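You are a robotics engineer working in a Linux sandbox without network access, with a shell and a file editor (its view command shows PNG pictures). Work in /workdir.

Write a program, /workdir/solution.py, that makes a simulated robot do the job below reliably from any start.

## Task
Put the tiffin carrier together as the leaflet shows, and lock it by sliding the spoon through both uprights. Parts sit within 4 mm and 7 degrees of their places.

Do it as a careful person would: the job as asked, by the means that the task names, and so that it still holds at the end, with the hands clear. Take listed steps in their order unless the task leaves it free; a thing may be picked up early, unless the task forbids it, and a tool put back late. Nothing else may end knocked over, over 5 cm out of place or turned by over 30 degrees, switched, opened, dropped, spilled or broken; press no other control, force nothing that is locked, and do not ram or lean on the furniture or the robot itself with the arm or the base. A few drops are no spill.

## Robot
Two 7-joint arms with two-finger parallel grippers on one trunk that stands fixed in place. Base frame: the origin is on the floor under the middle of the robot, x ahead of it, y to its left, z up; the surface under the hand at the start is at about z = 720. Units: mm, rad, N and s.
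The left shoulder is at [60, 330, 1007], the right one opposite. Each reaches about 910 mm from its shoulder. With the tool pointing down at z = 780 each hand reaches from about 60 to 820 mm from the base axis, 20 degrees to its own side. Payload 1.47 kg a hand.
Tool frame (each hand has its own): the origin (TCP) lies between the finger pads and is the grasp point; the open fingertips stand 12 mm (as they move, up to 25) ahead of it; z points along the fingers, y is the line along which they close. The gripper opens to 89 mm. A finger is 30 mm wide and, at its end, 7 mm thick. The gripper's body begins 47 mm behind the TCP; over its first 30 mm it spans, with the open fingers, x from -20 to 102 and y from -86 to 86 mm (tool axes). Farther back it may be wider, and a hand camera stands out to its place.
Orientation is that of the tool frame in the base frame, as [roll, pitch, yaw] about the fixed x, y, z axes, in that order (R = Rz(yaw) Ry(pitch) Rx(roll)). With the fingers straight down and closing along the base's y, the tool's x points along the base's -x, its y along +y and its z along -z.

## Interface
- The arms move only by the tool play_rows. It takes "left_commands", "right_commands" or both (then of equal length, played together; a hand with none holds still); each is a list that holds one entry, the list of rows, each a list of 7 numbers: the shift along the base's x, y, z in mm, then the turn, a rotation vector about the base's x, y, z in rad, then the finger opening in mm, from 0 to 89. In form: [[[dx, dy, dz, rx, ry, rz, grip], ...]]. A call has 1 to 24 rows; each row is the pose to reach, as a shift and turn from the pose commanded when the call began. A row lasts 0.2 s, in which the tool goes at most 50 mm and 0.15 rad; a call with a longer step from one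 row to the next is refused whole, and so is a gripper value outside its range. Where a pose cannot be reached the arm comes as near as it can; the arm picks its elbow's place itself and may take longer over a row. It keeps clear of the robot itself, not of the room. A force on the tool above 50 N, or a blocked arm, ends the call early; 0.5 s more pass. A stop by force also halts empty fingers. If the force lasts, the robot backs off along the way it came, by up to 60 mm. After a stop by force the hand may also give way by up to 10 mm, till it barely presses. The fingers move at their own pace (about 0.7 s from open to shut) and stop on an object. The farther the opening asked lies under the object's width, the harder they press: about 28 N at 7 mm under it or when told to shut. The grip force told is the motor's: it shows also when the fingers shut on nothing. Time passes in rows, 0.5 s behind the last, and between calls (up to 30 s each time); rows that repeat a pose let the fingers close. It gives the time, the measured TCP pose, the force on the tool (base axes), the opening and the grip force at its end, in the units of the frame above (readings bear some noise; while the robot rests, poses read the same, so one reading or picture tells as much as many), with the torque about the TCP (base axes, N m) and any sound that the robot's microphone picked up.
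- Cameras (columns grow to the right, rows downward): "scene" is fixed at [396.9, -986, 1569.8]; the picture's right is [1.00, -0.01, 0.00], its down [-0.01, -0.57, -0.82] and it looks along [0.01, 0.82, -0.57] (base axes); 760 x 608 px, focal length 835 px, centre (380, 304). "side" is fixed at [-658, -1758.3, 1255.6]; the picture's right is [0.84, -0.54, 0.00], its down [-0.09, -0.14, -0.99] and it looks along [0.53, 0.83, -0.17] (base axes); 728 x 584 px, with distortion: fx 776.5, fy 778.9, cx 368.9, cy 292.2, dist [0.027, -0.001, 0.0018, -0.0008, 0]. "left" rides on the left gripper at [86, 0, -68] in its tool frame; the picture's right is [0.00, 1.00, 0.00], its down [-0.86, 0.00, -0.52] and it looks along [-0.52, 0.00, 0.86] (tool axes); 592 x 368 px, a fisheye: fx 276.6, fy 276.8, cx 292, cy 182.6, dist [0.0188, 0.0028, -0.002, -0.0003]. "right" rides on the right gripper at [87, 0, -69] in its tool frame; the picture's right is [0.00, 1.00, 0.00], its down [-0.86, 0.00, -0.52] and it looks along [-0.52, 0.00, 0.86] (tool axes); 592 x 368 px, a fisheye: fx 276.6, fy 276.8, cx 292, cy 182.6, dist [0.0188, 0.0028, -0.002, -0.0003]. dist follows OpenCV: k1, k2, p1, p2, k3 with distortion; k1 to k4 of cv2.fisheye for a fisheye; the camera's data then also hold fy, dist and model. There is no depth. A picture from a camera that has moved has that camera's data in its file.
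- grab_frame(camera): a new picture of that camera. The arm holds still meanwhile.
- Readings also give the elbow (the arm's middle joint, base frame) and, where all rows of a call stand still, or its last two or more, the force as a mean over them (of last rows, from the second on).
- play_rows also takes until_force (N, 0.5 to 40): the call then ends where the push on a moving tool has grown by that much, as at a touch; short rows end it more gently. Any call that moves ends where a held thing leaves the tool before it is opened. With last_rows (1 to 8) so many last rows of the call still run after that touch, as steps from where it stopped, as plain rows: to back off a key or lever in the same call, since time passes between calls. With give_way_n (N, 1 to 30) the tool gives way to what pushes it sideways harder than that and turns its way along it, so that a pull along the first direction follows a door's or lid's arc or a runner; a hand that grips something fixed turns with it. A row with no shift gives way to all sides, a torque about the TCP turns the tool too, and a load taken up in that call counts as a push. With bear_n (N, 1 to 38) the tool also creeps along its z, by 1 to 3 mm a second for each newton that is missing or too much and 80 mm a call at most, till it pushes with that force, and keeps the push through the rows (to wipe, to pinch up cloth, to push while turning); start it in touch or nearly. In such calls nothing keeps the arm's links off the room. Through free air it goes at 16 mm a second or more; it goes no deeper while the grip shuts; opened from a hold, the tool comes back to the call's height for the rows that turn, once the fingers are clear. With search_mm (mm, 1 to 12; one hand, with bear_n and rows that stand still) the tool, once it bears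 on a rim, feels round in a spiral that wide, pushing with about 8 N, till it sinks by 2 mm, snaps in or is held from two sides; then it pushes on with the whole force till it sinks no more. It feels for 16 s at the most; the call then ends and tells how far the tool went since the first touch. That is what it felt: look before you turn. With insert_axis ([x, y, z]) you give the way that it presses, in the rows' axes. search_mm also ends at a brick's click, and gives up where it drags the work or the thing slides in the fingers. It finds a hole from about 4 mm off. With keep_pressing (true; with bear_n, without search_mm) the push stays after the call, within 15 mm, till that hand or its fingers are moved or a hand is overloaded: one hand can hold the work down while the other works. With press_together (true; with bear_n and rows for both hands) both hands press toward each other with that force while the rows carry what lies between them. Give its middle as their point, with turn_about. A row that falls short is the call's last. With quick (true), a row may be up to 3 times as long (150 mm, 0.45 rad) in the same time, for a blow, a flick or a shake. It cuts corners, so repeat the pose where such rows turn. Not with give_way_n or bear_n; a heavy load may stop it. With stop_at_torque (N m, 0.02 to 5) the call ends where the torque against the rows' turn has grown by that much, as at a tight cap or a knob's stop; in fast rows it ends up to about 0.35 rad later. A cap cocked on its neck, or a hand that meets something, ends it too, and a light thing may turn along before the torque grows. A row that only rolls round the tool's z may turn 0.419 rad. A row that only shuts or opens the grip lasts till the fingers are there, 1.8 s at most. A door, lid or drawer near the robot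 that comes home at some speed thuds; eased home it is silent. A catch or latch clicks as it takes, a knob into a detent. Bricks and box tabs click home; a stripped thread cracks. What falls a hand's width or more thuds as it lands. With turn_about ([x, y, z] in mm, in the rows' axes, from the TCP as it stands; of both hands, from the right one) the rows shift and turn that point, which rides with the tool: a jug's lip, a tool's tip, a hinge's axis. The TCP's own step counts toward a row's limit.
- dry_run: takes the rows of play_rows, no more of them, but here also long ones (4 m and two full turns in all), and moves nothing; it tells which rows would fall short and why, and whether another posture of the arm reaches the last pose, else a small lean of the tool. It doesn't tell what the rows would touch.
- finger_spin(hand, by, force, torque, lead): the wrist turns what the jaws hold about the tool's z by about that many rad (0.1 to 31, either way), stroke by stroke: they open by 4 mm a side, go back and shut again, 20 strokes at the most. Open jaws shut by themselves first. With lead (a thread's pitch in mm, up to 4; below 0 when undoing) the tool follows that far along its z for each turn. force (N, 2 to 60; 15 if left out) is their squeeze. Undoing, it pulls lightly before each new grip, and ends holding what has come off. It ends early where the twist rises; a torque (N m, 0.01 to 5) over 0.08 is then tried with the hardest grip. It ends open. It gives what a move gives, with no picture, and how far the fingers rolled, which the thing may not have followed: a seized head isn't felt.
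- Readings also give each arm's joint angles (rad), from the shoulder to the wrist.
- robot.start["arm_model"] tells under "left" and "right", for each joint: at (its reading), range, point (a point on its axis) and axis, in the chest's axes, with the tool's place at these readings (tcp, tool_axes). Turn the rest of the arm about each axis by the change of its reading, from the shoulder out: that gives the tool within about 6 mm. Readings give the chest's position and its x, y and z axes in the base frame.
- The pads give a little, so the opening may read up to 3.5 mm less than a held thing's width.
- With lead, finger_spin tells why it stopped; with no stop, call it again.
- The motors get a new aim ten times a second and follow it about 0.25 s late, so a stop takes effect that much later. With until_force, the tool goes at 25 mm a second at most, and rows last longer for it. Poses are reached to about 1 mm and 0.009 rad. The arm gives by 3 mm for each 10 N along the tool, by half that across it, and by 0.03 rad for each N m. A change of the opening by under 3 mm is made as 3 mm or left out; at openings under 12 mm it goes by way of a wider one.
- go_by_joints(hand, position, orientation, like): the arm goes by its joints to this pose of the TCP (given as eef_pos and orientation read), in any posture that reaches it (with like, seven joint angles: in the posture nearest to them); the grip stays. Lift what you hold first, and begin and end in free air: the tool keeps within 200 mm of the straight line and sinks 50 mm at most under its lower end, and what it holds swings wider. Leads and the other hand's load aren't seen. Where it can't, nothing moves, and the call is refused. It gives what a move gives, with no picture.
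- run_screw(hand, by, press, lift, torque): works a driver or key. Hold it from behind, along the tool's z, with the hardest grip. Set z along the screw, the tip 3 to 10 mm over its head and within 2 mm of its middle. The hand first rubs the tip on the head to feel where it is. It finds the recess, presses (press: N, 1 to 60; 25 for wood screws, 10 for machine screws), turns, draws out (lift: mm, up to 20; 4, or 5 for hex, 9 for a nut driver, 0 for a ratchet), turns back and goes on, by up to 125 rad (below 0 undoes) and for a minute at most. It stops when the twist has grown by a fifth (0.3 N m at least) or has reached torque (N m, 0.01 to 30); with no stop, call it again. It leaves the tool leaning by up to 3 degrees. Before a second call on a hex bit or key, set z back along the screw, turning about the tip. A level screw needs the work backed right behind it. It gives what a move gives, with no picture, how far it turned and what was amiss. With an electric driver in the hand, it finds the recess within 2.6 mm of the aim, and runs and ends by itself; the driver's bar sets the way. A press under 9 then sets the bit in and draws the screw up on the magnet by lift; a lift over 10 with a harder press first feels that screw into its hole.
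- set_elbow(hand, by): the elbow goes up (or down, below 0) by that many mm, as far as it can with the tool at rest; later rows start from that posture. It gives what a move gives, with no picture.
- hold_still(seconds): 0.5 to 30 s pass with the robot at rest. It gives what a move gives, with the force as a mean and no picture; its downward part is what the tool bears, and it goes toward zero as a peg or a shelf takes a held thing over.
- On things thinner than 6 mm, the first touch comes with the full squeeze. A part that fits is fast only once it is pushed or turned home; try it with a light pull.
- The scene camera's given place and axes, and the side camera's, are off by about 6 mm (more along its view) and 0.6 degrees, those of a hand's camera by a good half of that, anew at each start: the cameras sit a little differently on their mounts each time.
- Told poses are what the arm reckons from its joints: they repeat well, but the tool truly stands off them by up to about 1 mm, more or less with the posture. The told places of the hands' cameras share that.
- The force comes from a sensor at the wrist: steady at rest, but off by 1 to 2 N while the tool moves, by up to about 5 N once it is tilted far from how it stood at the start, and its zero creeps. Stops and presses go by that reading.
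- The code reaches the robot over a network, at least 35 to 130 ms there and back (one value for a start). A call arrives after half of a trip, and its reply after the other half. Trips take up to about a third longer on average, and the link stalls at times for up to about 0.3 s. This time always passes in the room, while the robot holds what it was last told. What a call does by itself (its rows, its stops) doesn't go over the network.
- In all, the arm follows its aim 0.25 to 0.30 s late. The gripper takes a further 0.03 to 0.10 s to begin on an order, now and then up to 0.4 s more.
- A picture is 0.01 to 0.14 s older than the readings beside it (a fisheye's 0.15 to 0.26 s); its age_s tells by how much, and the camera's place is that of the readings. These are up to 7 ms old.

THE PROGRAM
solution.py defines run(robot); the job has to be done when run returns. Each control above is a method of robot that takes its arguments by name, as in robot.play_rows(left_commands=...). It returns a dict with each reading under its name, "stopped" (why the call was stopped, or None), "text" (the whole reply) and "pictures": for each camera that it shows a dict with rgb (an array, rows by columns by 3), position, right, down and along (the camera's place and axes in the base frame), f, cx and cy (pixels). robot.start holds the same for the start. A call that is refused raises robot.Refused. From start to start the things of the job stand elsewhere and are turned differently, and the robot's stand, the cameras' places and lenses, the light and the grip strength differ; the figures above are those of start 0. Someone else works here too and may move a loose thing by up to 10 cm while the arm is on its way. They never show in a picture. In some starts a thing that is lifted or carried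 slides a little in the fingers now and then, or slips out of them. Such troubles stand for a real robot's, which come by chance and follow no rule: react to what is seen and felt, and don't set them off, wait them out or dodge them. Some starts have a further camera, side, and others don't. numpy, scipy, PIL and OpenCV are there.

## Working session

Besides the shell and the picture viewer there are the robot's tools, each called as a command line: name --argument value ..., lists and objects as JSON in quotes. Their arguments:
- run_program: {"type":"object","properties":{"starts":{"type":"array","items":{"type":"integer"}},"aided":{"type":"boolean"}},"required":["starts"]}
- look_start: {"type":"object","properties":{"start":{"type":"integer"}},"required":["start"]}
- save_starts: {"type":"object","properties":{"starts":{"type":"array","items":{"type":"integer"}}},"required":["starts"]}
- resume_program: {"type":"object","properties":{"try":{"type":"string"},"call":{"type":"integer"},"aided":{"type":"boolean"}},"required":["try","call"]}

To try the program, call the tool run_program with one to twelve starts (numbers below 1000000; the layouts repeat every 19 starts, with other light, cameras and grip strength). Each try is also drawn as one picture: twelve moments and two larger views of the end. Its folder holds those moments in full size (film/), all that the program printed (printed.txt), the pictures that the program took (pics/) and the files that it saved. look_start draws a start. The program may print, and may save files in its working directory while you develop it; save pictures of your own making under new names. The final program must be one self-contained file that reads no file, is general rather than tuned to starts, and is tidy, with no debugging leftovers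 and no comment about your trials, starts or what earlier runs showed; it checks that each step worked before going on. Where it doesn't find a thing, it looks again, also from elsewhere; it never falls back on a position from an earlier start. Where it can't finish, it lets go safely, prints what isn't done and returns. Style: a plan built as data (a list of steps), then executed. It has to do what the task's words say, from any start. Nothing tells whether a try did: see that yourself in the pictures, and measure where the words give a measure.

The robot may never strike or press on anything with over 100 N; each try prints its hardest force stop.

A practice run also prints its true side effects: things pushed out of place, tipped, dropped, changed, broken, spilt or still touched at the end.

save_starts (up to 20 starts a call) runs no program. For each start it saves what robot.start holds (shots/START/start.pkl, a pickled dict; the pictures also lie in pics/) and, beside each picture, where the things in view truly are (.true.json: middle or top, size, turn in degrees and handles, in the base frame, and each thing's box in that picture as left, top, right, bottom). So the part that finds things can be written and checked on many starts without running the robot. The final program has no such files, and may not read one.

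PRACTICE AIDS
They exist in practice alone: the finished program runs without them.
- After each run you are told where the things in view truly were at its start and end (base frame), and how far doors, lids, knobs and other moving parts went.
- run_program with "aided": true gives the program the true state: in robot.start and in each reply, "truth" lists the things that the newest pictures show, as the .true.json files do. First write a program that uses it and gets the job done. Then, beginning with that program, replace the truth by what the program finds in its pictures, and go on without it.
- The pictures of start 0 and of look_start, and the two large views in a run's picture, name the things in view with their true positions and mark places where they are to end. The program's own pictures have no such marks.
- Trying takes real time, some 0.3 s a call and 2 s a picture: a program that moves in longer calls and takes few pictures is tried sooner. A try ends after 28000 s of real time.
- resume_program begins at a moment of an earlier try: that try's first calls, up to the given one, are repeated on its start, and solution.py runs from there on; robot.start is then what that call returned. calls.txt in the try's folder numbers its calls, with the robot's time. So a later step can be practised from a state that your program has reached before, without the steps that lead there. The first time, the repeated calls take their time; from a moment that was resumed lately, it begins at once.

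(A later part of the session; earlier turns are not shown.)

```bash
cd /workdir && sed -n 330,650p src/e_job.py
```

```text
            self.use(hand)
            if hand.can_follow([hand.aloft(hand.aim), hand.aloft(closing), closing]):
                hand.grasp = grasp
                return twin
        raise Setback(f"the {part.name} cannot be reached")

    def free_places(self, turns=8):
        """Level poses on bare table, among or before the places where the things stood."""
        ground = Delaunay(np.vstack([self.first_places, self.first_places * (0, 1) + (380, 0)]))
        spots = np.mgrid[WORKSPACE[0]:WORKSPACE[1]:20, WORKSPACE[2]:WORKSPACE[3]:20].reshape(2, -1).T
        taken = np.vstack([apply(thing.pose, thing.bulk)[:, :2] for thing in self.others(self.part)])
        return [level((*spot, TABLE), yaw) for spot in spots[ground.find_simplex(spots) >= 0]
                if norm(taken - spot, axis=1).min() > 85 for yaw in np.arange(turns) * 2 * np.pi / turns]

    def meeting_cost(self, own, other):
        """What it costs that the working and the idle hand meet at these tool poses, each from its own side."""
        hand, idle, slants = self.hand, self.idle, np.array([slant_of(own), slant_of(other)])
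        if slants.max() > 1.7 or hand.side * (hand.wrist(own) - idle.wrist(other))[1] < 150:
            return np.inf
        over_carrier = max(250 - gap(at_height(own, TABLE), self.carrier.pose), 0)
        return hand.strain(own) + max(idle.strain(other), idle.strain(drawn_back(other, 90))) + 4 * slants @ slants + (over_carrier / 60) ** 2

    # ------------------------------------------------------------ handling

    def reach_for(self):
        """Bring a hand to the part, ready to close on it or press it. Returns the pose of the twin that is meant."""
        twin = self.choose_grasp()
        hand, grasp, part, planned = self.hand, self.hand.grasp, self.part, self.part.pose

        def closing():
            return part.pose @ twin @ grasp.closing

        self.misses[hand, grasp] += 1
        hand.grip = grasp.opening
        hand.travel(closing())
        hand.feel_to(hand.within_reach(raised(closing(), 65)))
        if not self.spot(part, self.look(), around(part.pose)):
            raise Setback(f"the {part.name} is not where it was")
        if part.shift(planned, part.pose) > 18:
            self.misses.clear()
            raise Setback(f"the {part.name} has moved")
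        hand.feel_to(raised(closing(), 50))
        hand.feel_to(raised(closing(), 2 + grasp.deeper / 3 if grasp.deeper else 0), touch=4)
        if not self.spot(part, self.look()) or gap(closing(), hand.tool) > 5 + grasp.deeper / 2:
            raise Setback(f"the {part.name} is not between the fingers")
        if grasp.deeper:
            hand.go(raised(closing(), 3))
            if not hand.go(drawn_back(closing(), -grasp.deeper), step=1, touch=3):
                hand.go(drawn_back(hand.aim, -1))
        else:
            hand.go(closing())
        return part.pose @ twin

    def pick_up(self, T):
        hand, part = self.hand, self.part
        hand.take(part, T)
        self.misses.clear()
        part.fallen = bool(part.profile) and hand.grasp in part.pickups and not part.face_up
        if not self.in_carrier(hand.load):
            hand.go(raised(hand.aim, 25), step=10)
        self.look(just_taken=True)

    def drag(self):
        """Drag the part, on which the shut fingers are pressing, to a place with room to pick it up."""
        hand, part = self.hand, self.part
        shifts = [difference(T, part.pose)[:3] * (1, 1, 0) for T in self.free_places(1)]
        options = [(norm(shift) / 10 + hand.strain(pose(shift) @ hand.aim), shift) for shift in shifts if norm(shift) > 30]
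        least = min(self.room(part.pose), 8) - 0.5
        for _, shift in affordable(options, 80):
            way = [pose(share * shift) for share in np.linspace(0.1, 1, 10)]
            rooms = [self.room(T @ part.pose) for T in way]
            if min(rooms) > least and rooms[-1] > 8 and self.crowding([T @ hand.aim for T in way], hand.grasp) < np.inf:
                hand.go(way[-1] @ hand.aim, touch=10)
                part.pose, part.fallen = way[-1] @ part.pose, True
                break
        hand.go(raised(hand.aim, 35))

    def meet(self, offers):
        """Bring the load before the idle hand, in the air.

        An offer begins with a cost and that hand's tool pose in the load's frame; the hand halts short of
        that pose. Returns the offer that was taken, or None if the hands cannot meet.
        """
        hand, idle, grip = self.hand, self.idle, inv(self.hand.hold)
        options = [(offer[0] + self.meeting_cost(T @ grip, T @ offer[1]), T, offer)
                   for offer in affordable(offers, 6) for T in MEETING_PLACES]
        for _, T, offer in affordable(options, 40):
            own, other = T @ grip, T @ offer[1]
            if hand.can_follow([hand.aloft(hand.aim), own]) and idle.can_follow([drawn_back(other, 90), other]):
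                hand.travel(own)
                idle.grip = 89
                idle.travel(drawn_back(other, 90))
                return offer
        return None

    def tell_side(self):
        """Show a flat load edge-on to the idle hand, to learn which of its sides is the upper one."""
        hand, part = self.hand, self.part
        if not self.meet([(0, rolled(roll) @ pointing_down((BOWL_X - 20, 0, 20), 0)) for roll in (-np.pi / 2, np.pi / 2)]):
            raise Stuck(f"the {part.name} cannot be shown to the other hand")
        views = self.look()
        upright, flipped = (fit(part.profile, hand.load @ rolled(roll), views[1:], self.blockers(part), SLID)
                            for roll in (0, np.pi))
        if flipped.merit > upright.merit:
            hand.hold = hand.hold @ rolled(np.pi)
        part.fallen = False
        self.idle.park()

    def hand_over(self):
        """Pass the load to the other hand. False if the hold does not allow that."""
        giver, taker, part = self.hand, self.idle, self.part
        body, offers = apply(inv(giver.hold), hand_shape(giver.grasp.opening, whole=True).bulk()), []
        for grasp, twin in itertools.product([*part.grasps, *part.pickups], part.twins(np.eye(4))):
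            tool = drawn_back(twin @ grasp.closing, -grasp.deeper)
            if hand_shape(grasp.opening, whole=True).clearance(apply(inv(tool), body)) > 8:
                offers.append((grasp.cost + min(self.direct_cost(taker, grasp), DETOUR), tool, grasp, twin))
        offer = self.meet(offers)
        if not offer:
            return False
        _, tool, taker.grasp, twin = offer
        taker.grip = taker.grasp.opening
        for distance in (45, 0):
            self.look()
            taker.feel_to(drawn_back(giver.load @ tool, distance), touch=4)
        taker.take(part, giver.load @ twin)
        self.hand = taker
        giver.release()
        self.withdraw()
        self.look(just_taken=True)
        return True

    def withdraw(self):
        """Take the idle hand away from the working one."""
        idle = self.idle
        if gap(idle.aim, self.hand.aim) < 150:
            idle.release()
            idle.go(idle.within_reach(drawn_back(idle.aim, 70)), step=10)
        idle.park()

    def approach(self):
        """Make sure of the carrier's place; return the turn to use and the pictures."""
        hand, carrier, expected = self.hand, self.carrier, self.carrier.pose
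        turn = self.easiest_turn(hand, hand.hold)[1]
        views = self.study(carrier, self.place(turn, self.step.clear) @ inv(hand.hold))
        if not (self.spot(carrier, views[-1:], around(expected)) and self.spot(carrier, views)):
            self.find(carrier)
            raise Setback("the carrier is not where it was")
        if gap(carrier.pose, expected) > 10:
            raise Setback("the carrier is not where it was")
        self.align(views)
        return turn, views

    def thread(self):
        """Bring the load from stop to stop, looking at each and feeling its way between them."""
        hand, step = self.hand, self.step
        turn, views = self.approach()

        def tool(out):
            nesting = self.part.round_plan and out <= step.stops[-1]
            return pose(self.carrier.pose[:3, :3] @ self.seat * nesting + step.hover * UP) @ self.place(turn, out) @ inv(hand.hold)

        def look_and_correct(out):
            latest = self.look()
            self.check_carrier(latest)
            if out >= step.stops[0]:
                views.append(latest[0])
                self.align(views)
            if np.abs(difference(tool(out), hand.aim) * (1, 1, 1, 100, 100, 100)).max() > 0.4:
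                hand.feel_to(tool(out), step=2, touch=4)

        hand.travel(tool(step.clear))
        hand.feel_to(tool(step.clear))
        if step.watched:
            self.post_watcher([tool(out) for out in np.linspace(0, step.clear, 4)])
        outward = self.place(turn, 0)[:3, :3] @ step.way
        for out, end in zip((step.clear, *step.stops), step.stops):
            look_and_correct(out)
            if out - end > 20:
                hand.feel_to(tool(end), touch=4)
                continue
            before = hand.force()
            if not hand.go(tool(end), step=1.5, touch=3) or (hand.force() - before) @ outward > 1.0:
                raise Setback(f"the {step.part} has met an upright")
        look_and_correct(step.stops[-1])

    def slide(self, end, **how):
        """Move the load along its way, from where it is, till it is that far out. False after a touch."""
        turn, out, _, _ = self.progress(self.hand.load)
        shift = self.place(turn, end)[:3, 3] - self.place(turn, out)[:3, 3]
        return self.hand.go(pose(shift) @ self.hand.aim, **how)

    def insert(self):
        hand, step = self.hand, self.step
        _, out, distance, angle = self.progress(hand.load)
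        if not (-20 < out < step.stops[-2] + 2 and distance < 4 and angle < 0.09):
            self.back_off()
            self.thread()
        end = -4 if step.seated else 0
        touched = not self.slide(end, step=1, touch=3)
        if touched and step.seated and 1.5 < self.progress(hand.load)[1] < 8:
            self.slide(end, step=1, touch=8)
        out = self.progress(hand.load)[1]
        if touched and out > (4.5 if step.seated else 2.5):
            raise Setback(f"the {step.part} has stopped {out:.0f} mm short")
        self.let_go(hand.load)

    def let_go(self, T):
        """Leave the load at T."""
        self.part.pose = T
        self.hand.release()
        self.hand.feel_to(raised(self.hand.aim, 35))

    def put_down(self, places):
        """Put the load down at the easiest of these places. False if none will do."""
        hand, grip = self.hand, inv(self.hand.hold)
        options = [(hand.strain(T @ grip) + gap(T, self.carrier.pose) / 30, T) for T in places]
        cost, place = cheapest((cost + self.crowding([T @ grip], hand.grasp), T) for cost, T in affordable(options, 80))
        if cost == np.inf:
            return False
        hand.travel(place @ grip)
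        if hand.go(hand.within_reach(raised(place @ grip, 40)), touch=4):
            hand.go(raised(place @ grip, -30), step=1.5, touch=3)
        self.let_go(place)
        return True

    def set_aside(self):
        """Put the load down as it was laid out, within easy reach. False if the hold does not allow that."""
        return self.put_down([self.spoon_rest.pose] if self.part.lies[0].height else self.free_places())

    def get_rid(self):
        """Put the load down on bare table, however it sits in the fingers."""
        if not self.put_down([pointing_down(T[:3, 3] + 50 * UP, yaw_of(T)) @ self.hand.hold for T in self.free_places()]):
            raise Stuck(f"there is no room to put the {self.part.name} down")
        self.part.fallen = True

    def back_off(self):
        """Rise clear of everything, with the load if there is one."""
        hand = self.hand
        if not hand.held:
            hand.release()
        elif self.in_carrier(hand.load) and not self.slide(self.step.clear, touch=10):
            raise Setback(f"the {self.part.name} is caught in the carrier")
        hand.go(hand.aloft(hand.aim))
        self.withdraw()

    def take_stock(self):
        """See what has become of the part. True if it is home."""
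        hand, part = self.hand, self.part
        self.back_off()
        if hand.held:
            try:
                self.look()
                return False
            except Setback:
                self.get_rid()
        self.find(part)
        part.fallen &= not self.in_carrier(part.pose)
        _, out, distance, angle = self.progress(part.pose)
        return abs(out) < 2.8 and distance < 3.5 and angle < 0.09

    def advance(self):
        """Take the part and bring it home or, if the hold does not allow that, prepare a better one."""
        if not self.hand.held:
            found = self.reach_for()
            if self.hand.grasp in self.part.presses:
                return self.drag()
            self.pick_up(found)
        if self.part.fallen:
            self.tell_side()
        if self.hand.grasp in self.part.grasps and self.easiest_turn(self.hand, self.hand.hold)[0] < np.inf:
            self.insert()
        elif not (self.set_aside() or self.hand_over()):
            self.get_rid()

    def carry_out(self, step):
        """Each round but the first begins by checking what the one before has achieved."""
        self.step, self.part = step, self.loose[step.part]
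        for attempt in range(ATTEMPTS):
            try:
                if attempt and self.take_stock():
                    return self.add_to_carrier()
                self.advance()
            except Setback as setback:
                print(f"Setback: {setback}.")
        raise Stuck(f"the {step.part} would not go home")

    def add_to_carrier(self):
        part, carrier, height = self.loose.pop(self.step.part), self.carrier, self.step.home[2]
        if self.step.seated:
            self.seat = np.clip(apply(inv(carrier.pose), part.pose[:3, 3]), -1.8, 1.8) * (1, 1, 0)
            rim = [Lie([(z + height, marks) for z, marks in part.lies[0].plan[:1]])]
            self.carrier = replace(carrier, shape=carrier.shape.joined(part.shape, self.seat + height * UP),
                                   lies=rim if part.round_plan else carrier.lies)

    def leave(self):
        """Put down what is still held and clear the hands."""
        self.hand = max(self.hands, key=lambda hand: (bool(hand.held), hand is self.hand))
        self.back_off()
        if self.hand.held and not self.set_aside():
            self.get_rid()
        self.hand.park()


def run(robot):
    job, left = Job(robot), list(PLAN)
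    try:
        job.survey()
        while left:
            job.carry_out(left[0])
            print(f"The {left.pop(0).part} is in place.")
    except (Stuck, Setback, robot.Refused) as reason:
        print(f"Stopping: {reason}. Not done: {', '.join(step.part for step in left)}.")
    try:
        job.leave()
    except (Stuck, Setback, robot.Refused) as reason:
        print(f"The hands are not clear: {reason}.")
```

```bash
cd /workdir && cat src/c_parts.py; cat dev/hook.py; cat dev/drop.py dev/drop_near.py
```

```text
# ---------------------------------------------------------------- the parts

def oval(a, b=None, centre=0.0):
    b = b or a
    angles = np.linspace(0, 2 * np.pi, int(8 + a), endpoint=False)
    c, s = np.cos(angles), np.sin(angles)
    return np.column_stack([centre + a * c, b * s, np.arctan2(a * s, b * c)])


def sides(start, end, half_width, y=0.0):
    return np.array([(x, y + k * half_width, np.pi / 2) for x in np.arange(start + 2, end, 6.0) for k in (-1, 1)])


def ends(half_length, start, end):
    return np.array([(k * half_length, y, 0) for y in np.arange(start + 1, end, 3.0) for k in (-1, 1)])


@dataclass
class Lie:
    """A way in which a part rests on the table."""
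    plan: list                          # the level edges that it shows, see plan_peaks
    yaws: tuple = (0.0,)                # at which that plan is tried
    height: float = 0.0                 # of the part's origin
    roll: float = 0.0

    def at(self, T):
        """The part's pose over T, a level pose on the table."""
        return raised(T, self.height) @ rolled(self.roll)


@dataclass(eq=False)
class Grasp:
    """Tool poses in a part's frame."""
    closing: np.ndarray                 # as the fingers close
    carrying: np.ndarray                # once the part has settled between the pads
    cost: float
    opening: float                      # of the fingers on their way to it
    width: tuple                        # range of the opening when the part is held
    deeper: float = 0.0                 # how much deeper the fingers go, unless they touch the table before


def pinches(fingertips, opening, width, leans, tips=(0,)):
    """Grasps with the fingertips at this point. Leaning and tipping buy reach; the first lean is the best."""
    grasps = []
    for lean, tip in itertools.product(leans, tips):
        tool = drawn_back(pointing_down(np.add(fingertips, 15 * abs(np.sin(lean)) * UP), 0, lean), 24)
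        tipped = drawn_back(drawn_back(tool, -12) @ rolled(tip), 12)
        grasps.append(Grasp(tipped, tool, 12 * abs(lean - leans[0]) + 70 * tip ** 2, opening, width))
    return grasps


def pickup(fingertips, cost, *how):
    """A grasp for a fallen part, with the fingertips at this pose."""
    return Grasp(drawn_back(fingertips, 24), drawn_back(fingertips, 24), 30 + cost, *how)


def presses(points, roll=0.0):
    """Ways to set the shut fingers on these points of a fallen part, which lies with this roll."""
    tips = [pose(point) @ rolled(-roll) @ pointing_down((0, 0, 0), yaw) @ rolled(tip) @ pose((0, -7 * np.sign(tip), 0))
            for point in points for yaw in np.arange(8) * np.pi / 4 for tip in (0, -0.6, 0.6)]
    return [pickup(T, 25 + 8 * slant_of(rolled(roll) @ T), 0, None, 8) for T in tips]


@dataclass(eq=False)
class Part:
    name: str
    shape: Shape
    lies: list = ()                     # the first is how it is laid out
    round_plan: bool = False            # whether their level edges look the same at any yaw
    period: float = 2 * np.pi           # the turn after which the part looks the same; 0 for any turn
    grasps: list = ()
    pickups: list = ()
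    presses: list = ()
    colour: str = None
    colour_points: np.ndarray = None
    profile: Shape = None               # of a flat part, which looks the same from above and below
    pose: np.ndarray = None             # where it was last seen
    fallen: bool = False                # whether it may have turned over
    face_up: bool = False               # whether a flat part has been seen to lie right side up on the table

    def __post_init__(self):
        self.bulk = self.shape.bulk()

    def lies_flat(self):
        return any(abs(self.pose[2, 3] - TABLE - lie.height) < 1.5 and abs(tilt_of(self.pose) - lie.roll) < 0.01
                   for lie in self.lies)

    def twins(self, T):
        """All poses at which the part would look as it does at T."""
        turns = np.arange(0, 2 * np.pi - 1e-6, self.period or np.pi / 6)
        return [T @ level((0, 0, 0), turn) for turn in turns]

    def lowest(self, T):
        return apply(T, self.bulk)[:, 2].min()

    def shift(self, A, B):
        """How far its points move at most between two poses."""
        return norm(apply(A, self.bulk) - apply(B, self.bulk), axis=1).max()


LEANS = (0, -0.2, 0.2, -0.35, 0.35)
HALF_TURN, FULL_TURN = np.arange(0, np.pi, 0.04), np.arange(0, 2 * np.pi, 0.04)


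def make_tin(name, height, colour):
    rim = oval(50.5)
    wall = np.array([(x, y, height - depth) for x, y in rim[:, :2] for depth in (20, 28)])
    grasps = []
    for y in (-51, 51):
        grasps += pinches((0, y, max(height - 34, 12)), 36, (1.5, 12), LEANS, (0, -0.3, 0.3))
        grasps += pinches((0, y, height - 24), 36, (1.5, 12), LEANS[:1], (-0.55, 0.55, -0.75, 0.75))
    return Part(name, tin_shape(height), [Lie([(height, rim)])], True, np.pi, grasps, colour=colour, colour_points=wall)


def make_handle():
    upright = Lie([(22, sides(-68, 68, 14)), (22, ends(68, -14, 14)), (65, sides(-38, 38, 8))], HALF_TURN)
    on_side = Lie([(8, sides(-38, 38, 8, -63)), (32, sides(-68, 68, 1, -24.4)), (41, ends(38, -24, -5))],
                  FULL_TURN, 24.05, 1.823)
    by_plate = [pickup(pose((70, -k * 9, 21.6)) @ rolled(k * np.pi / 2), 0, 32, (0.3, 5)) for k in (-1, 1)]
    by_foot = [pickup(level((38, -k * 9, -1)) @ rolled(k * np.pi / 2) @ level((0, 0, 0), -k * np.pi / 2), 1, 32, (0.3, 5))
               for k in (-1, 1)]
    return Part("handle", handle_shape(), [upright, on_side], False, np.pi,
                pinches((0, 0, 40), 44, (11, 19), LEANS), by_plate + by_foot, presses([(0, 7.5, 63.2)], on_side.roll))


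def make_spoon():
    outline = [sides(SPOON_TIP_X, 50, 4), oval(21, 14, BOWL_X)]
    lies = [Lie([(height + 1, marks) for marks in outline], FULL_TURN, height) for height in (25.6, 2.5)]
    by_bowl = pinches((BOWL_X + 2, 0, -20), 46, (22, 31), (-0.15, -0.28, -0.42, 0))
    by_shaft = [pickup(pointing_down((x, 0, 1), yaw), cost + np.pi - yaw, 24, (4, 10), 14)
                for x, cost in ((-70, 5), (-50, 2), (-30, 0), (-10, 9), (10, 10), (30, 11)) for yaw in (0, np.pi)]
    return Part("spoon", spoon_shape(), lies, grasps=by_bowl, pickups=by_shaft,
                presses=presses([(x, 0, 1) for x in (BOWL_X, 0, -78)]), profile=spoon_profile_shape())


def make_leaflet():
    """It faces the robot."""
    lines = [(on_leaflet(start, up), end)
             for start, end, up in ((-202, 202, 97), (-202, 202, 185), (64, 113, 41), (64, 113, 51))]
    plan = [(z, sides(start, end, 0, y)[::2]) for (start, y, z), end in lines]
    return Part("leaflet", leaflet_shape(), [Lie(plan, np.arange(-0.4, 0.4, 0.02) - np.pi / 2)])


def make_parts():
    parts = [
        Part("frame", frame_shape(), [Lie([(3, oval(46))])], True, np.pi),
        make_tin("deep tin", 62, "green"),
        make_tin("medium tin", 52, "yellow"),
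        make_tin("shallow tin", 42, "red"),
        Part("lid", lid_shape(), [Lie([(8, oval(52.6)), (22, oval(10.5))])], True, 0,
             pinches((0, 0, 10.5), 46, (16, 25), LEANS)),
        make_handle(),
        make_spoon(),
    ]
    return {part.name: part for part in parts}


def sightings(lie, views, region, count):
    """Poses in the region at which a part may be lying in this way."""
    return [lie.at(T) for T in plan_peaks(lie.plan, lie.yaws, views, region, count)]


def search_lying(part, lie, views, blockers, region):
    peaks = sightings(lie, views, region, 5)
    peaks = [T for T in peaks if not part.colour or colour_at(apply(T, part.colour_points), views) == part.colour]
    if part.round_plan and part.period:
        peaks = [best_yaw(part.shape, T, views, blockers) for T in peaks[:3]]
    return best_of(fit(part.shape, T, views, blockers, ON_TABLE) for T in promising(part.shape, peaks, views, blockers, 3, 2))


def best_yaw(shape, T, views, blockers):
    nearest = sorted((view for view in views if view.sees(T[None, :3, 3])[0]), key=lambda view: gap(view.pose, T))
    turns = [T @ level((0, 0, 0), yaw) for yaw in np.arange(0, np.pi, 0.06)]
    return promising(shape, turns, nearest[:3] or views, blockers, 1, 2)[0]


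def search_leaning(part, views, blockers, region):
    """Fit a long part that lies with one end or both on something.

    In a single view it looks much as if it lay on the table; the other views tell how high its ends are.
    """
    lie, guesses = part.lies[-1], []
    for view in views:
        eye = view.pose[:3, 3]
        for T in promising(part.shape, sightings(lie, [view], region, 4), [view], blockers, 2):
            tips = apply(T, np.array([(70, 0, 0), (-70, 0, 0)]))
            for lifts in itertools.product((0, 8, 17, 27, 42, 60, 80), repeat=2):
                head, tail = tips + (eye - tips) * np.array(lifts)[:, None] / (eye[2] - T[2, 3])
                guesses.append(heading(head, head - tail) @ pose((-70, 0, 0)) @ rolled(lie.roll))
    return fit_loosely(part.shape, guesses, views, blockers, 6)


# ======== debug hook (dev builds only)
import pickle as _pk, time as _tm, traceback as _tb, base64 as _b64, zlib as _z
_LOG=[]; _S={'t':0,'job':None,'truth':None,'n':0,'rel':None,'ck':{}}
_RESUME=None
def _f(a,n=1): return '['+' '.join('%.*f'%(n,v) for v in a)+']'
def _say(*a): _LOG.append(('say','%d %.0fs '%(_S['n'],_S['t'])+' '.join(map(str,a))))
_print=print
def print(*a): _print(*a); _say('PRINT',*a)
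_DZ={'leaflet':133,'spoon':-1.6,'lid':13,'handle':36.3,'carrier':99,'deep tin':31,'medium tin':26,'shallow tin':21}
def _true(name):
    key={'carrier':'frame'}.get(name,name).split()[0]
    for t in _S['truth'] or []:
        if key in t['name']: return t
def _err(part,T):
    t=_true(part.name)
    if not t: return ''
    c=apply(T,np.array([0,96*(part.name=='leaflet'),_DZ[part.name]]))
    return 'err %s yaw %.1f tilt %.1f/%s'%(_f(c-t['centre']),np.degrees(wrap(yaw_of(T)-np.radians(t['yaw']),part.period or 1e-9)),np.degrees(tilt_of(T)),t['tilt'])
class _Robot:
    def __init__(s,r,start): s.r=r; s.start=start; s.Refused=r.Refused
    def __getattr__(s,n):
        def call(**k):
            _S['n']+=1
            try: r=getattr(s.r,n)(**k)
            except s.Refused as e: _say('REFUSED',n,e); raise
            _S['t']=r.get('time',_S['t'])
            if r.get('truth'): _S['truth']=r.get('truth')
            if n=='dry_run' and 'short' in r['text']: _say('dry',r['text'][:200])
            if n in('play_rows','hold_still'):
                j=_S['job']; h=[x for x in ('left','right') if x+'_commands' in k]; h=h[0] if h else j.hand.name
                extra=[l[:90] for l in r['text'].split('\n') if l and not l.startswith(('time','left_','right_','chest','left joints','head pan','right joints','stopped in row','truth'))]
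                if r['stopped'] or extra or n=='hold_still': _say(n,(r['stopped'] or '')[:70],extra,_f(r[h+'_eef_pos']),'F',_f(r[h+'_wrist_force'],2),'w',r[h+'_grip_width'])
                t=j.part and r.get('truth') and _true(j.part.name)
                if t:
                    T=pose(r[h+'_eef_pos'],Rotation.from_euler('xyz',r[h+'_orientation']).as_rotvec())
                    held=j.hand and j.hand.held
                    rel=np.r_[apply(inv(T),np.array(t['centre'])) if held else t['centre'],np.degrees(wrap(np.radians(t['yaw'])-(yaw_of(T) if held else 0))),t['tilt']]
                    if _S['rel'] is None or np.abs(rel-_S['rel']).max()>1.9:
                        _S['rel']=rel; _say('   TRUE',j.part.name,'in tool' if held else 'at',_f(rel),t['foot_top_z'],'tool',_f(T[:3,3],0),'w',r[h+'_grip_width'])
            return r
        return call
_picture=Hand.picture
def _pic(s):
    v=_picture(s); j=_S['job']; v.index=sum(e[0]=='view' for e in _LOG)
    _LOG.append(('view',dict(i=v.index,hand=s.name,tool=v.tool,mount=s.mount,opening=s.opening,held=s.held and s.held.name,hold=s.hold,truth=_S['truth'],jpg=cv2.imencode('.png',v.rgb)[1],loose={k:p.pose for k,p in j.loose.items()},carrier=j.carrier.pose)))
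    return v
Hand.picture=_pic
_fit=fit
def fit(shape,start,views,*a,**k):
    f=_fit(shape,start,views,*a,**k); _S.setdefault('fits',[]).append(f); return f
def _ff(f): return '%.2f%s%d'%(f.merit,_f(f.confirmed/(f.shown+3),2),f.seen)
def _wrap(name,after):
    old=getattr(Job,name)
    def new(s,*a,**k):
        _S['fits']=[]; _S['hold']=s.hand.hold
        try: r=old(s,*a,**k)
        except Setback:
            _say(name,'raised',[_ff(f) for f in _S['fits'][-4:]]); raise
        after(s,r,*a,**k); return r
    setattr(Job,name,new)
def _best(): return ' '.join(_ff(f) for f in sorted(_S['fits'],key=lambda f:-f.merit)[:2])
_wrap('spot',lambda s,r,p,views,region=None:_say('spot',p.name,[v.index for v in views],r,' '.join('%d:'%(100*h)+_ff(f) for h,f in (_S['cands'] if region else [])),'last',_ff(_S['fits'][-1]) if _S['fits'] else '',*((_f(p.pose[:3,3]),'%.1f'%np.degrees(yaw_of(p.pose)),_err(p,p.pose)) if p.pose is not None else ())))
_wrap('look',lambda s,v,**k:s.hand.held and _say('hold',[w.index for w in v],s.hand.held.name,'kept',_ff(_S['fits'][0]),'slid',_ff(max(_S['fits'][1:],key=lambda f:f.merit)),'NEW' if s.hand.hold is not _S['hold'] else '',_f(s.hand.hold[:3,3]),_f(np.degrees(rotvec(pose(turn=(np.pi,0,0))@s.hand.hold))),'w',s.hand.opening,_err(s.hand.held,s.hand.load)))
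_wrap('align',lambda s,r,views:_say('align',_best(),_f(s.carrier.pose[:2,3]),'%.1f'%np.degrees(yaw_of(s.carrier.pose)),_err(s.carrier,s.carrier.pose)))
_wrap('check_carrier',lambda s,r,v:_say('check',[w.index for w in v],_best(),_f(difference(_S['fits'][-1].pose,s.carrier.pose)[:2])))
_wrap('post_watcher',lambda s,r,t:_say('watcher',_f(s.idle.aim[:3,3]),'%.0f'%np.degrees(yaw_of(s.idle.aim)),_best(),_S['fits'] and _f(difference(_S['fits'][-1].pose,s.carrier.pose)*(1,1,1,57,57,57))))
def _truly(s):
    t,c=_true(s.part.name),_true('carrier')
    return 'TRULY %s yaw %.0f tilt %s'%(_f(apply(inv(level(np.array(c['centre'])-99*UP,np.radians(c['yaw']))),np.array(t['centre'])-_DZ[s.part.name]*UP)),np.degrees(wrap(np.radians(t['yaw']-c['yaw']),np.pi)),t['tilt']) if t and c else ''
_wrap('take_stock',lambda s,r:s.hand.held or _say('home',s.part.name,r,_f(s.progress(s.part.pose)[1:],2),_truly(s)))
_wrap('choose_grasp',lambda s,r:_say('=== grasp',s.part.name,s.hand.name,_f(s.hand.grasp.closing[:3,3]),_f(s.hand.grasp.closing[:3,2],2),_f(s.hand.grasp.closing[:3,0],2),'twin %.0f'%np.degrees(yaw_of(r))))
_wrap('meet',lambda s,r,o:_say('=== meet',r is not None,*[(h.name,_f(h.tool[:3,3],0),'z',_f(h.tool[:3,2],2),'x',_f(h.tool[:3,0],2)) for h in (s.hand,s.idle)]))
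_wrap('tell_side',lambda s,r:_say('=== side',[_ff(f) for f in _S['fits'][-2:]],_err(s.part,s.hand.load)))
_wrap('hand_over',lambda s,r:_say('=== handed over',r,s.hand.name,_err(s.part,s.hand.load)))
_wrap('rests_on_bowl',lambda s,r,p,v:_say('=== face up',r,_best(),'rim %.1f'%(apply(_S['fits'][-1].pose,np.array([BOWL_X,0,0]))[2]-720),_err(p,p.pose)))
_wrap('drag',lambda s,r:_say('=== dragged to',_f(s.part.pose[:3,3]),_err(s.part,s.part.pose)))
_wrap('put_down',lambda s,r,p:_say('=== put down',r,_f(s.part.pose[:3,3])))
_cand=Job.search
def _cands(s,*a): _S['cands']=_cand(s,*a); return _S['cands']
Job.search=_cands
_let=Job.let_go
def _let_go(s,T): _say('let go',_f((inv(s.carrier.pose)@s.hand.load)[:3,3]),_truly(s)); _let(s,T)
Job.let_go=_let_go
_carry=Job.carry_out
def _carry_out(s,step):
    _S['ck'][step.part]=dict(n=_S['n'],hands=[{k:getattr(h,k) for k in ('mount','aim','grip','tool','opening','roll')} for h in s.hands],hand=s.hands.index(s.hand),loose={k:p.pose for k,p in s.loose.items()},carrier=s.carrier.pose,first=s.first_places,rest=s.spoon_rest.pose,seat=s.seat)
    _say('######## STEP',step.part); _carry(s,step)
Job.carry_out=_carry_out
_init=Job.__init__
def _new(s,r): _init(s,r); _S['job']=s
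Job.__init__=_new
_run=run
def run(robot):
    start=robot.start
    if _RESUME:
        start,name,ck=_pk.loads(_z.decompress(_b64.b64decode(_RESUME))); _S['n']=ck['n']
        def survey(s):
            for h,d in zip(s.hands,ck['hands']): h.__dict__.update(d)
            for k,T in ck['loose'].items(): s.loose[k].pose=T
            s.hand=s.hands[ck['hand']]; s.carrier.pose=ck['carrier']; s.first_places=ck['first'] if 'rest' in ck else np.array([T[:2,3] for T in ck['first'].values()]); s.spoon_rest.pose=ck['rest'] if 'rest' in ck else ck['first']['spoon']; s.seat=ck.get('seat',np.zeros(3))
        done=[]
        while PLAN[0].part!=name: done.append(PLAN.pop(0))
        def survey2(s):
            for st in done: s.step=st; s.carrier.pose=s.loose[st.part].pose=np.eye(4); s.add_to_carrier()
            survey(s)
        Job.survey=survey2
    t0=_tm.process_time()
    try: _run(_Robot(robot,start))
    except Exception: print(_tb.format_exc())
    finally:
        _say('cpu %.0f'%(_tm.process_time()-t0))
        open('log.txt','w').write('\n'.join(e[1] for e in _LOG if e[0]=='say')+'\n')
        _pk.dump(({k:v for k,v in start.items()},[e[1] for e in _LOG if e[0]=='view']),open('views.pkl','wb'))
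        _pk.dump(_S['ck'],open('ck.pkl','wb'))


# ======== drop harness (dev only): the part is dropped on purpose instead of being inserted
_DROPS={'handle':2,'spoon':2}
_SHORT=True
_rng=None
_insert=Job.insert
class _Next(Exception): pass
def _drop_insert(s):
    global _rng
    hand,part=s.hand,s.part
    if _rng is None: _rng=np.random.default_rng(int(abs(s.carrier.pose[0,3])*1000))
    if _DROPS.get(part.name,0)<=0:
        if _SHORT and part.name=='handle':
            s.set_aside(); s.back_off(); raise _Next()
        return _insert(s)
    _DROPS[part.name]-=1
    if _SHORT:
        taken=np.vstack([apply(t.pose,t.bulk)[:,:2] for t in s.others(part)])
        c=[T for T in s.free_places() if hand.strain(T@inv(hand.hold))<3 and T[0,3]>350]
        c=sorted(c,key=lambda T:-norm(taken-T[:2,3],axis=1).min())[:120]
        T=at_height(c[_rng.integers(len(c))]@inv(hand.hold),TABLE+290)
    else:
        turn=s.easiest_turn(hand,hand.hold)[1]
        rows=hand.route([hand.aloft(s.place(turn,s.step.clear)@inv(hand.hold))],20,0.1)
        rows=[R for R in rows if gap(at_height(R@hand.hold,TABLE),s.carrier.pose)>130] or rows[:1]
        T=at_height(rows[_rng.integers(len(rows))],TABLE+290)
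    hand.travel(T)
    T=at_height(hand.aim,TABLE+_rng.uniform(130,290))@pose(turn=_rng.normal(0,0.22,3)*(1,0.6,0))
    hand.go(T)
    _say('!!!! DROP',part.name,_f(hand.tool[:3,3]))
    hand.held=None; hand.set_grip(60)
    part.pose,part.fallen=part.lies[0].at(level((*hand.load[:2,3],TABLE),yaw_of(hand.load))),True
    raise Setback('dropped on purpose')
Job.insert=_drop_insert
if _SHORT: del PLAN[:4]
_carry2=Job.carry_out
def _carry3(s,step):
    try: _carry2(s,step)
    except _Next: pass
    except Stuck as e:
        if not _SHORT: raise
        print('STUCK',e); s.leave()
Job.carry_out=_carry3

# the part is laid down close to the carrier (or the rest) instead of being dropped
_DROPS={'spoon':2,'handle':1}
def _near_insert(s):
    global _rng
    hand,part=s.hand,s.part
    if _rng is None: _rng=np.random.default_rng(int(abs(s.carrier.pose[0,3])*1000))
    if _DROPS.get(part.name,0)<=0:
        s.set_aside(); s.back_off(); raise _Next()
    _DROPS[part.name]-=1; _S['force']=True
    c=[T for T in s.free_places() if hand.strain(T@inv(hand.hold))<3 and T[0,3]>350 and s.room(T)>40]
    T=at_height(c[_rng.integers(len(c))]@inv(hand.hold),TABLE+290)
    hand.travel(T)
    hand.go(at_height(hand.aim,TABLE+(75 if part.profile else 190))@pose(turn=(0.3*(not part.profile),0,0)))
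    _say('!!!! DROP',part.name,_f(hand.tool[:3,3]))
    hand.held=None; hand.set_grip(60)
    part.pose,part.fallen=part.lies[0].at(level((*hand.load[:2,3],TABLE),yaw_of(hand.load))),True
    raise Setback('dropped on purpose')
Job.insert=_near_insert
_choose=Job.choose_grasp
def _choose2(s):
    p=s.part
    if _S.pop('force',0):
        keep=p.pickups,p.presses; p.pickups=()
        k=[g for g in p.presses if g.cost>57] if _rng.random()<0.75 else p.presses
        p.presses=[k[i] for i in _rng.permutation(len(k))[:6]]
        try: return _choose(s)
        finally: p.pickups,p.presses=keep
    return _choose(s)
Job.choose_grasp=_choose2
```

```bash
cd /workdir && wc runs/017_start*/log.txt; grep -n "===\|Setback\|setback" runs/017_start7/log.txt | head -40
```

```text
  299  5732 32070 runs/017_start0/log.txt
  166  3453 19599 runs/017_start1/log.txt
  104  1747 10406 runs/017_start4/log.txt
  175  3461 18453 runs/017_start7/log.txt
  744 14393 80528 total
17:19 45s === grasp handle right [0.0 0.0 64.0] [0.00 -0.00 -1.00] [1.00 0.00 0.00] twin 0
28:34 111s PRINT Setback: dropped on purpose.
32:51 173s === grasp handle left [-7.8 30.5 57.3] [0.56 -0.80 0.21] [0.00 -0.25 -0.97] twin 0
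37:63 203s === dragged to [560.0 -20.0 745.4] err [1.5 -1.5 1.2] yaw 0.2 tilt 104.6/104
41:79 256s === grasp handle right [38.0 -15.0 -1.0] [0.00 1.00 0.00] [0.00 0.00 -1.00] twin 180
46:90 286s === put down False [559.5 -19.7 746.9]
57:111 300s === meet True ('right', '[598 -162 1100]', 'z', '[0.00 0.71 -0.70]', 'x', '[-0.01 -0.70 -0.71]') ('left', '[560 -42 1200]', 'z', '[-0.00 -0.71 -0.71]', 'x', '[1.00 -0.00 0.00]')
67:123 321s === handed over True left err [-0.4 -0.7 -0.8] yaw 0.6 tilt 44.8/45
74:132 348s === put down True [380.0 240.0 720.0]
77:134 351s === grasp spoon left [77.3 0.0 6.0] [-0.15 -0.00 -0.99] [0.99 -0.00 -0.15] twin 0
85:149 392s PRINT Setback: dropped on purpose.
88:154 404s PRINT Setback: the left arm did not get there (out of reach).
91:156 406s PRINT Setback: the left arm did not get there (out of reach).
94:158 409s PRINT Setback: the left arm did not get there (out of reach).
97:160 411s PRINT Setback: the left arm did not get there (out of reach).
100:162 414s PRINT Setback: the left arm did not get there (out of reach).
103:164 416s PRINT Setback: the left arm did not get there (out of reach).
106:166 419s PRINT Setback: the left arm did not get there (out of reach).
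109:168 421s PRINT Setback: the left arm did not get there (out of reach).
112:170 424s PRINT Setback: the left arm did not get there (out of reach).
115:172 426s PRINT Setback: the left arm did not get there (out of reach).
118:174 429s PRINT Setback: the left arm did not get there (out of reach).
121:176 431s PRINT Setback: the left arm did not get there (out of reach).
124:178 434s PRINT Setback: the left arm did not get there (out of reach).
127:180 436s PRINT Setback: the left arm did not get there (out of reach).
130:182 438s PRINT Setback: the left arm did not get there (out of reach).
133:184 441s PRINT Setback: the left arm did not get there (out of reach).
136:186 443s PRINT Setback: the left arm did not get there (out of reach).
139:188 446s PRINT Setback: the left arm did not get there (out of reach).
142:190 448s PRINT Setback: the left arm did not get there (out of reach).
145:192 451s PRINT Setback: the left arm did not get there (out of reach).
148:194 453s PRINT Setback: the left arm did not get there (out of reach).
151:196 456s PRINT Setback: the left arm did not get there (out of reach).
154:198 458s PRINT Setback: the left arm did not get there (out of reach).
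157:200 460s PRINT Setback: the left arm did not get there (out of reach).
160:202 463s PRINT Setback: the left arm did not get there (out of reach).
163:204 465s PRINT Setback: the left arm did not get there (out of reach).
166:206 468s PRINT Setback: the left arm did not get there (out of reach).
169:208 470s PRINT Setback: the left arm did not get there (out of reach).
172:210 473s PRINT Setback: the left arm did not get there (out of reach).
```

```bash
cd /workdir && sed -n 26,100p runs/017_start7/log.txt | cut -c1-260; ls runs/017_start7; tail -5 runs/017_start7/calls.txt; sed -n 145,160p runs/017_start7/calls.txt | cut -c1-300
```

```text
34 111s play_rows  ['heard: thud'] [560.3 -59.9 909.9] F [0.60 0.00 0.10] w 60.1
34 111s    TRUE handle at [578.0 9.0 735.0 26.0 104.0] [707.0, 763.0] tool [560 -60 910] w 60.1
34 111s PRINT Setback: dropped on purpose.
45 133s spot handle [9, 10, 11, 12] True 1:0.27[0.26 0.27]565 1:0.54[0.57 0.50]782 3:0.28[0.22 0.29]98 5:0.55[0.57 0.52]785 0:0.09[0.09 0.08]772 last 0.09[0.09 0.08]772 [594.2 -22.0 744.1] -153.3 err [0.4 0.4 -0.0] yaw 0.7 tilt 104.5/104
49 163s spot handle [13, 14] True 1:0.30[0.26 0.34]302 1:0.58[0.65 0.50]455 5:0.59[0.66 0.51]457 0:0.58[0.66 0.51]456 last 0.58[0.66 0.51]456 [593.9 -21.7 744.7] -153.7 err [0.3 0.9 0.9] yaw 0.3 tilt 104.0/104
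49 163s home handle False [-125.78 208.64 1.98] TRULY [-119.8 -126.7 -21.3] yaw -54 tilt 104
51 173s === grasp handle left [-7.8 30.5 57.3] [0.56 -0.80 0.21] [0.00 -0.25 -0.97] twin 0
55 187s spot handle [15] True 1:0.23[0.20 0.25]425 1:0.54[0.54 0.52]427 0:0.57[0.58 0.55]428 last 0.57[0.58 0.55]428 [593.9 -22.8 745.3] -153.6 err [0.3 -0.3 1.3] yaw 0.4 tilt 104.4/104
58 193s spot handle [16] True  last 0.57[0.56 0.57]406 [594.2 -23.1 745.4] -153.8 err [0.7 -0.6 1.2] yaw 0.2 tilt 104.6/104
60 197s play_rows stopped in row 9 (left hand): the force on the tool changed by as much [] [571.3 35.6 758.8] F [0.10 -0.90 0.60] w 0.0
62 201s    TRUE handle at [543.0 12.0 735.0 26.0 104.0] [707.0, 763.0] tool [537 38 758] w 0.0
63 203s === dragged to [560.0 -20.0 745.4] err [1.5 -1.5 1.2] yaw 0.2 tilt 104.6/104
73 222s spot handle [17, 18, 19, 20] True 1:0.28[0.28 0.27]754 1:0.56[0.61 0.52]893 3:0.15[0.13 0.18]664 5:0.57[0.61 0.53]895 0:0.57[0.60 0.52]896 last 0.57[0.60 0.52]896 [558.1 -19.4 744.8] -153.7 err [-0.6 -0.9 0.7] yaw 0.3 tilt 104.4/104
78 256s spot handle [21, 22] True 1:0.34[0.28 0.40]291 1:0.59[0.65 0.52]454 0:0.60[0.66 0.53]456 last 0.60[0.66 0.53]456 [558.9 -18.8 745.0] -153.7 err [0.2 -0.3 1.1] yaw 0.3 tilt 104.2/104
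78 256s home handle False [-125.51 188.05 1.98] TRULY [-122.0 -91.6 -21.3] yaw -54 tilt 104
79 256s === grasp handle right [38.0 -15.0 -1.0] [0.00 1.00 0.00] [0.00 0.00 -1.00] twin 180
83 276s spot handle [23] True 1:0.27[0.27 0.26]343 1:0.51[0.49 0.51]270 0:0.60[0.64 0.55]288 last 0.60[0.64 0.55]288 [559.6 -19.4 746.7] -153.7 err [1.0 -0.9 2.9] yaw 0.3 tilt 104.1/104
86 282s spot handle [24] True  last 0.63[0.61 0.62]207 [559.5 -19.7 746.9] -153.8 err [1.1 -1.2 2.8] yaw 0.2 tilt 104.4/104
89 286s    TRUE handle in tool [-39.6 38.1 17.2 89.8 104.0] [730.0, 789.0] tool [592 -1 787] w 2.7
90 286s hold [25] handle kept 0.65[0.63 0.62]140 slid 0.64[0.62 0.62]146 NEW [-1.5 37.5 15.3] [-69.6 -69.5 69.3] w 2.7 err [1.0 -0.9 2.1] yaw 0.4 tilt 104.6/104
90 286s === put down False [559.5 -19.7 746.9]
92 286s dry left hand would fall short: row 2, 3 (row 2: the arm would meet the other arm; short by 45.0 mm and 0.105 rad; no clear posture reaches the last pose from here)
94 286s dry left hand would fall short: row 1, 2 (row 1: the arm would meet the other arm; short by 72.0 mm and 0.105 rad; no clear posture reaches the last pose from here)
96 286s dry left hand would fall short: row 2, 3 (row 2: the arm would meet the other arm; short by 27.0 mm and 0.07 rad; no clear posture reaches the last pose from here)
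98 286s dry left hand would fall short: row 2, 3 (row 2: the arm would meet the other arm; short by 34.0 mm and 0.087 rad; no clear posture reaches the last pose from here)
100 286s dry left hand would fall short: row 2, 3 (row 2: the arm would meet the other arm; short by 44.0 mm and 0.14 rad; no clear posture reaches the last pose from here)
102 286s dry left hand would fall short: row 3, 4 (row 3: the arm would meet the other arm; short by 73.0 mm and 0.279 rad; no clear posture reaches the last pose from here)
104 286s dry left hand would fall short: row 3 (row 3: the arm would meet the other arm; short by 10.0 mm and 0.0 rad; no clear posture reaches the last pose from here; it does with the tool turned by [0.262, 0.0,
106 286s dry left hand would fall short: row 2, 3 (row 2: the arm would meet the other arm; short by 30.0 mm and 0.105 rad; no clear posture reaches the last pose from here)
109 294s    TRUE handle in tool [-38.7 37.4 16.4 89.4 45.0] [1076.0, 1156.0] tool [598 -162 1100] w 2.7
111 300s    TRUE handle in tool [0.9 -1.3 116.6 0.2 45.0] [1076.0, 1156.0] tool [560 -42 1200] w 88.8
111 300s === meet True ('right', '[598 -162 1100]', 'z', '[0.00 0.71 -0.70]', 'x', '[-0.01 -0.70 -0.71]') ('left', '[560 -42 1200]', 'z', '[-0.00 -0.71 -0.71]', 'x', '[1.00 -0.00 0.00]')
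113 300s hold [26, 27] handle kept 0.66[0.66 0.65]435 slid 0.66[0.66 0.65]436 NEW [-1.7 38.0 15.6] [-69.6 -69.3 69.1] w 2.7 err [-0.6 -0.8 -0.3] yaw -0.5 tilt 44.8/45
114 304s    TRUE handle in tool [0.9 -0.5 72.6 0.7 45.0] [1076.0, 1156.0] tool [561 -72 1168] w 44.1
116 304s hold [28, 29] handle kept 0.64[0.63 0.64]479 slid 0.64[0.63 0.64]479 NEW [-2.3 38.4 16.0] [-69.5 -69.4 69.1] w 2.7 err [-1.0 -0.1 -0.2] yaw -0.4 tilt 44.8/45
117 308s    TRUE handle in tool [1.0 0.2 26.9 0.6 45.0] [1076.0, 1156.0] tool [560 -104 1135] w 44.1
119 311s    TRUE handle in tool [-38.9 37.4 16.3 90.4 45.0] [1076.0, 1156.0] tool [598 -162 1100] w 31.9
120 313s    TRUE handle in tool [-38.9 36.4 86.0 89.4 45.0] [1076.0, 1156.0] tool [597 -212 1149] w 31.9
121 318s    TRUE handle in tool [353.3 -110.9 -98.9 -43.5 45.0] [1076.0, 1156.0] tool [366 -451 1079] w 31.9
122 321s    TRUE handle in tool [437.1 187.8 -58.9 -81.0 45.0] [1076.0, 1157.0] tool [300 -520 1059] w 31.9
123 321s hold [30] handle kept 0.69[0.62 0.75]241 slid 0.69[0.62 0.75]241 NEW [0.7 -0.0 62.8] [0.1 -0.1 0.2] w 15.5 err [-0.4 -0.7 -0.8] yaw 0.6 tilt 44.8/45
123 321s === handed over True left err [-0.4 -0.7 -0.8] yaw 0.6 tilt 44.8/45
124 323s    TRUE handle in tool [0.8 -0.7 26.5 -0.4 45.0] [1076.0, 1157.0] tool [560 -104 1135] w 15.1
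125 323s hold [31] handle kept 0.69[0.61 0.76]235 slid 0.69[0.62 0.74]235  [0.7 -0.0 62.8] [0.1 -0.1 0.2] w 15.1 err [-0.2 -0.6 0.6] yaw 0.6 tilt 44.8/45
126 328s    TRUE handle in tool [0.2 -0.0 27.2 0.3 0.0] [951.0, 1024.0] tool [379 240 1014] w 15.1
130 344s play_rows stopped in row 7 (left hand): the force on the tool changed by as much [] [379.8 240.2 783.2] F [-0.60 0.20 0.80] w 15.1
130 344s let go [74.4 107.7 0.4] TRULY [74.3 108.5 0.7] yaw -35 tilt 0
131 346s    TRUE handle at [380.0 241.0 756.0 45.0 0.0] [720.0, 793.0] tool [380 240 783] w 44.1
132 348s === put down True [380.0 240.0 720.0]
133 351s PRINT The handle is in place.
133 351s ######## STEP spoon
134 351s === grasp spoon left [77.3 0.0 6.0] [-0.15 -0.00 -0.99] [0.99 -0.00 -0.15] twin 0
135 357s    TRUE spoon at [580.0 301.0 744.0 -90.0 0.0] [741.0, 747.0] tool [580 223 1014] w 47.2
138 367s spot spoon [32] True 1:0.77[0.77 0.73]120 1:0.36[0.45 0.27]111 0:0.77[0.77 0.73]120 last 0.77[0.77 0.73]120 [580.2 300.7 745.6] -90.0 err [0.2 -0.3 -0.0] yaw -0.0 tilt 0.0/0
141 373s spot spoon [33] True  last 0.82[0.82 0.78]79 [580.1 300.9 745.6] -90.0 err [0.1 -0.1 -0.0] yaw -0.0 tilt 0.0/0
144 377s    TRUE spoon in tool [-76.4 0.0 19.4 0.1 0.0] [766.0, 772.0] tool [580 224 777] w 26.5
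145 377s hold [34] spoon kept 0.77[0.73 0.74]67 slid 0.77[0.73 0.75]67 NEW [-75.8 0.0 17.0] [0.0 -8.3 0.1] w 26.5 err [-0.0 -0.9 0.7] yaw -0.1 tilt 0.2/0
148 390s !!!! DROP spoon [519.6 57.2 794.8]
149 392s    TRUE spoon at [519.0 -16.0 722.0 90.0 1.0] [717.0, 726.0] tool [520 57 795] w 60.1
149 392s PRINT Setback: dropped on purpose.
154 404s play_rows  ['left hand out of reach, approached as far as the arm can: row 4 (row 4: joint 1 at its end'] [586.4 -10.9 1014.0] F [-0.30 -0.20 -0.10] w 60.1
154 404s take_stock raised []
154 404s PRINT Setback: the left arm did not get there (out of reach).
156 406s play_rows  ['left hand out of reach, approached as far as the arm can: row 2 (row 2: joint 1 at its end'] [586.2 -10.4 1014.2] F [-0.40 -0.40 0.40] w 60.1
156 406s take_stock raised []
156 406s PRINT Setback: the left arm did not get there (out of reach).
158 409s play_rows  ['left hand out of reach, approached as far as the arm can: row 2 (row 2: joint 1 at its end'] [587.2 -11.2 1013.4] F [-0.60 -0.40 0.50] w 60.1
158 409s take_stock raised []
158 409s PRINT Setback: the left arm did not get there (out of reach).
160 411s play_rows  ['left hand out of reach, approached as far as the arm can: row 2 (row 2: joint 1 at its end'] [586.9 -11.2 1014.3] F [-0.20 -0.50 0.20] w 60.1
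160 411s take_stock raised []
160 411s PRINT Setback: the left arm did not get there (out of reach).
162 414s play_rows  ['left hand out of reach, approached as far as the arm can: row 2 (row 2: joint 1 at its end'] [588.3 -11.1 1014.3] F [-0.40 -0.20 0.30] w 60.1
162 414s take_stock raised []
162 414s PRINT Setback: the left arm did not get there (out of reach).
calls.txt
ck.pkl
film
film.png
log.txt
pics
printed.txt
solution.py
views.pkl
209 471.7 s play_rows
210 472.8 s play_rows
211 474.2 s play_rows
212 478.8 s play_rows
213 480.2 s play_rows
145 377.4 s grab_frame
146 383.0 s play_rows
147 387.0 s play_rows
148 390.1 s play_rows
149 391.5 s play_rows
150 394.5 s play_rows
151 399.6 s play_rows
152 402.4 s play_rows
153 402.4 s grab_frame
154 404.0 s play_rows
155 405.4 s play_rows
156 406.5 s play_rows
157 407.9 s play_rows
158 408.9 s play_rows
159 410.3 s play_rows
160 411.4 s play_rows
```

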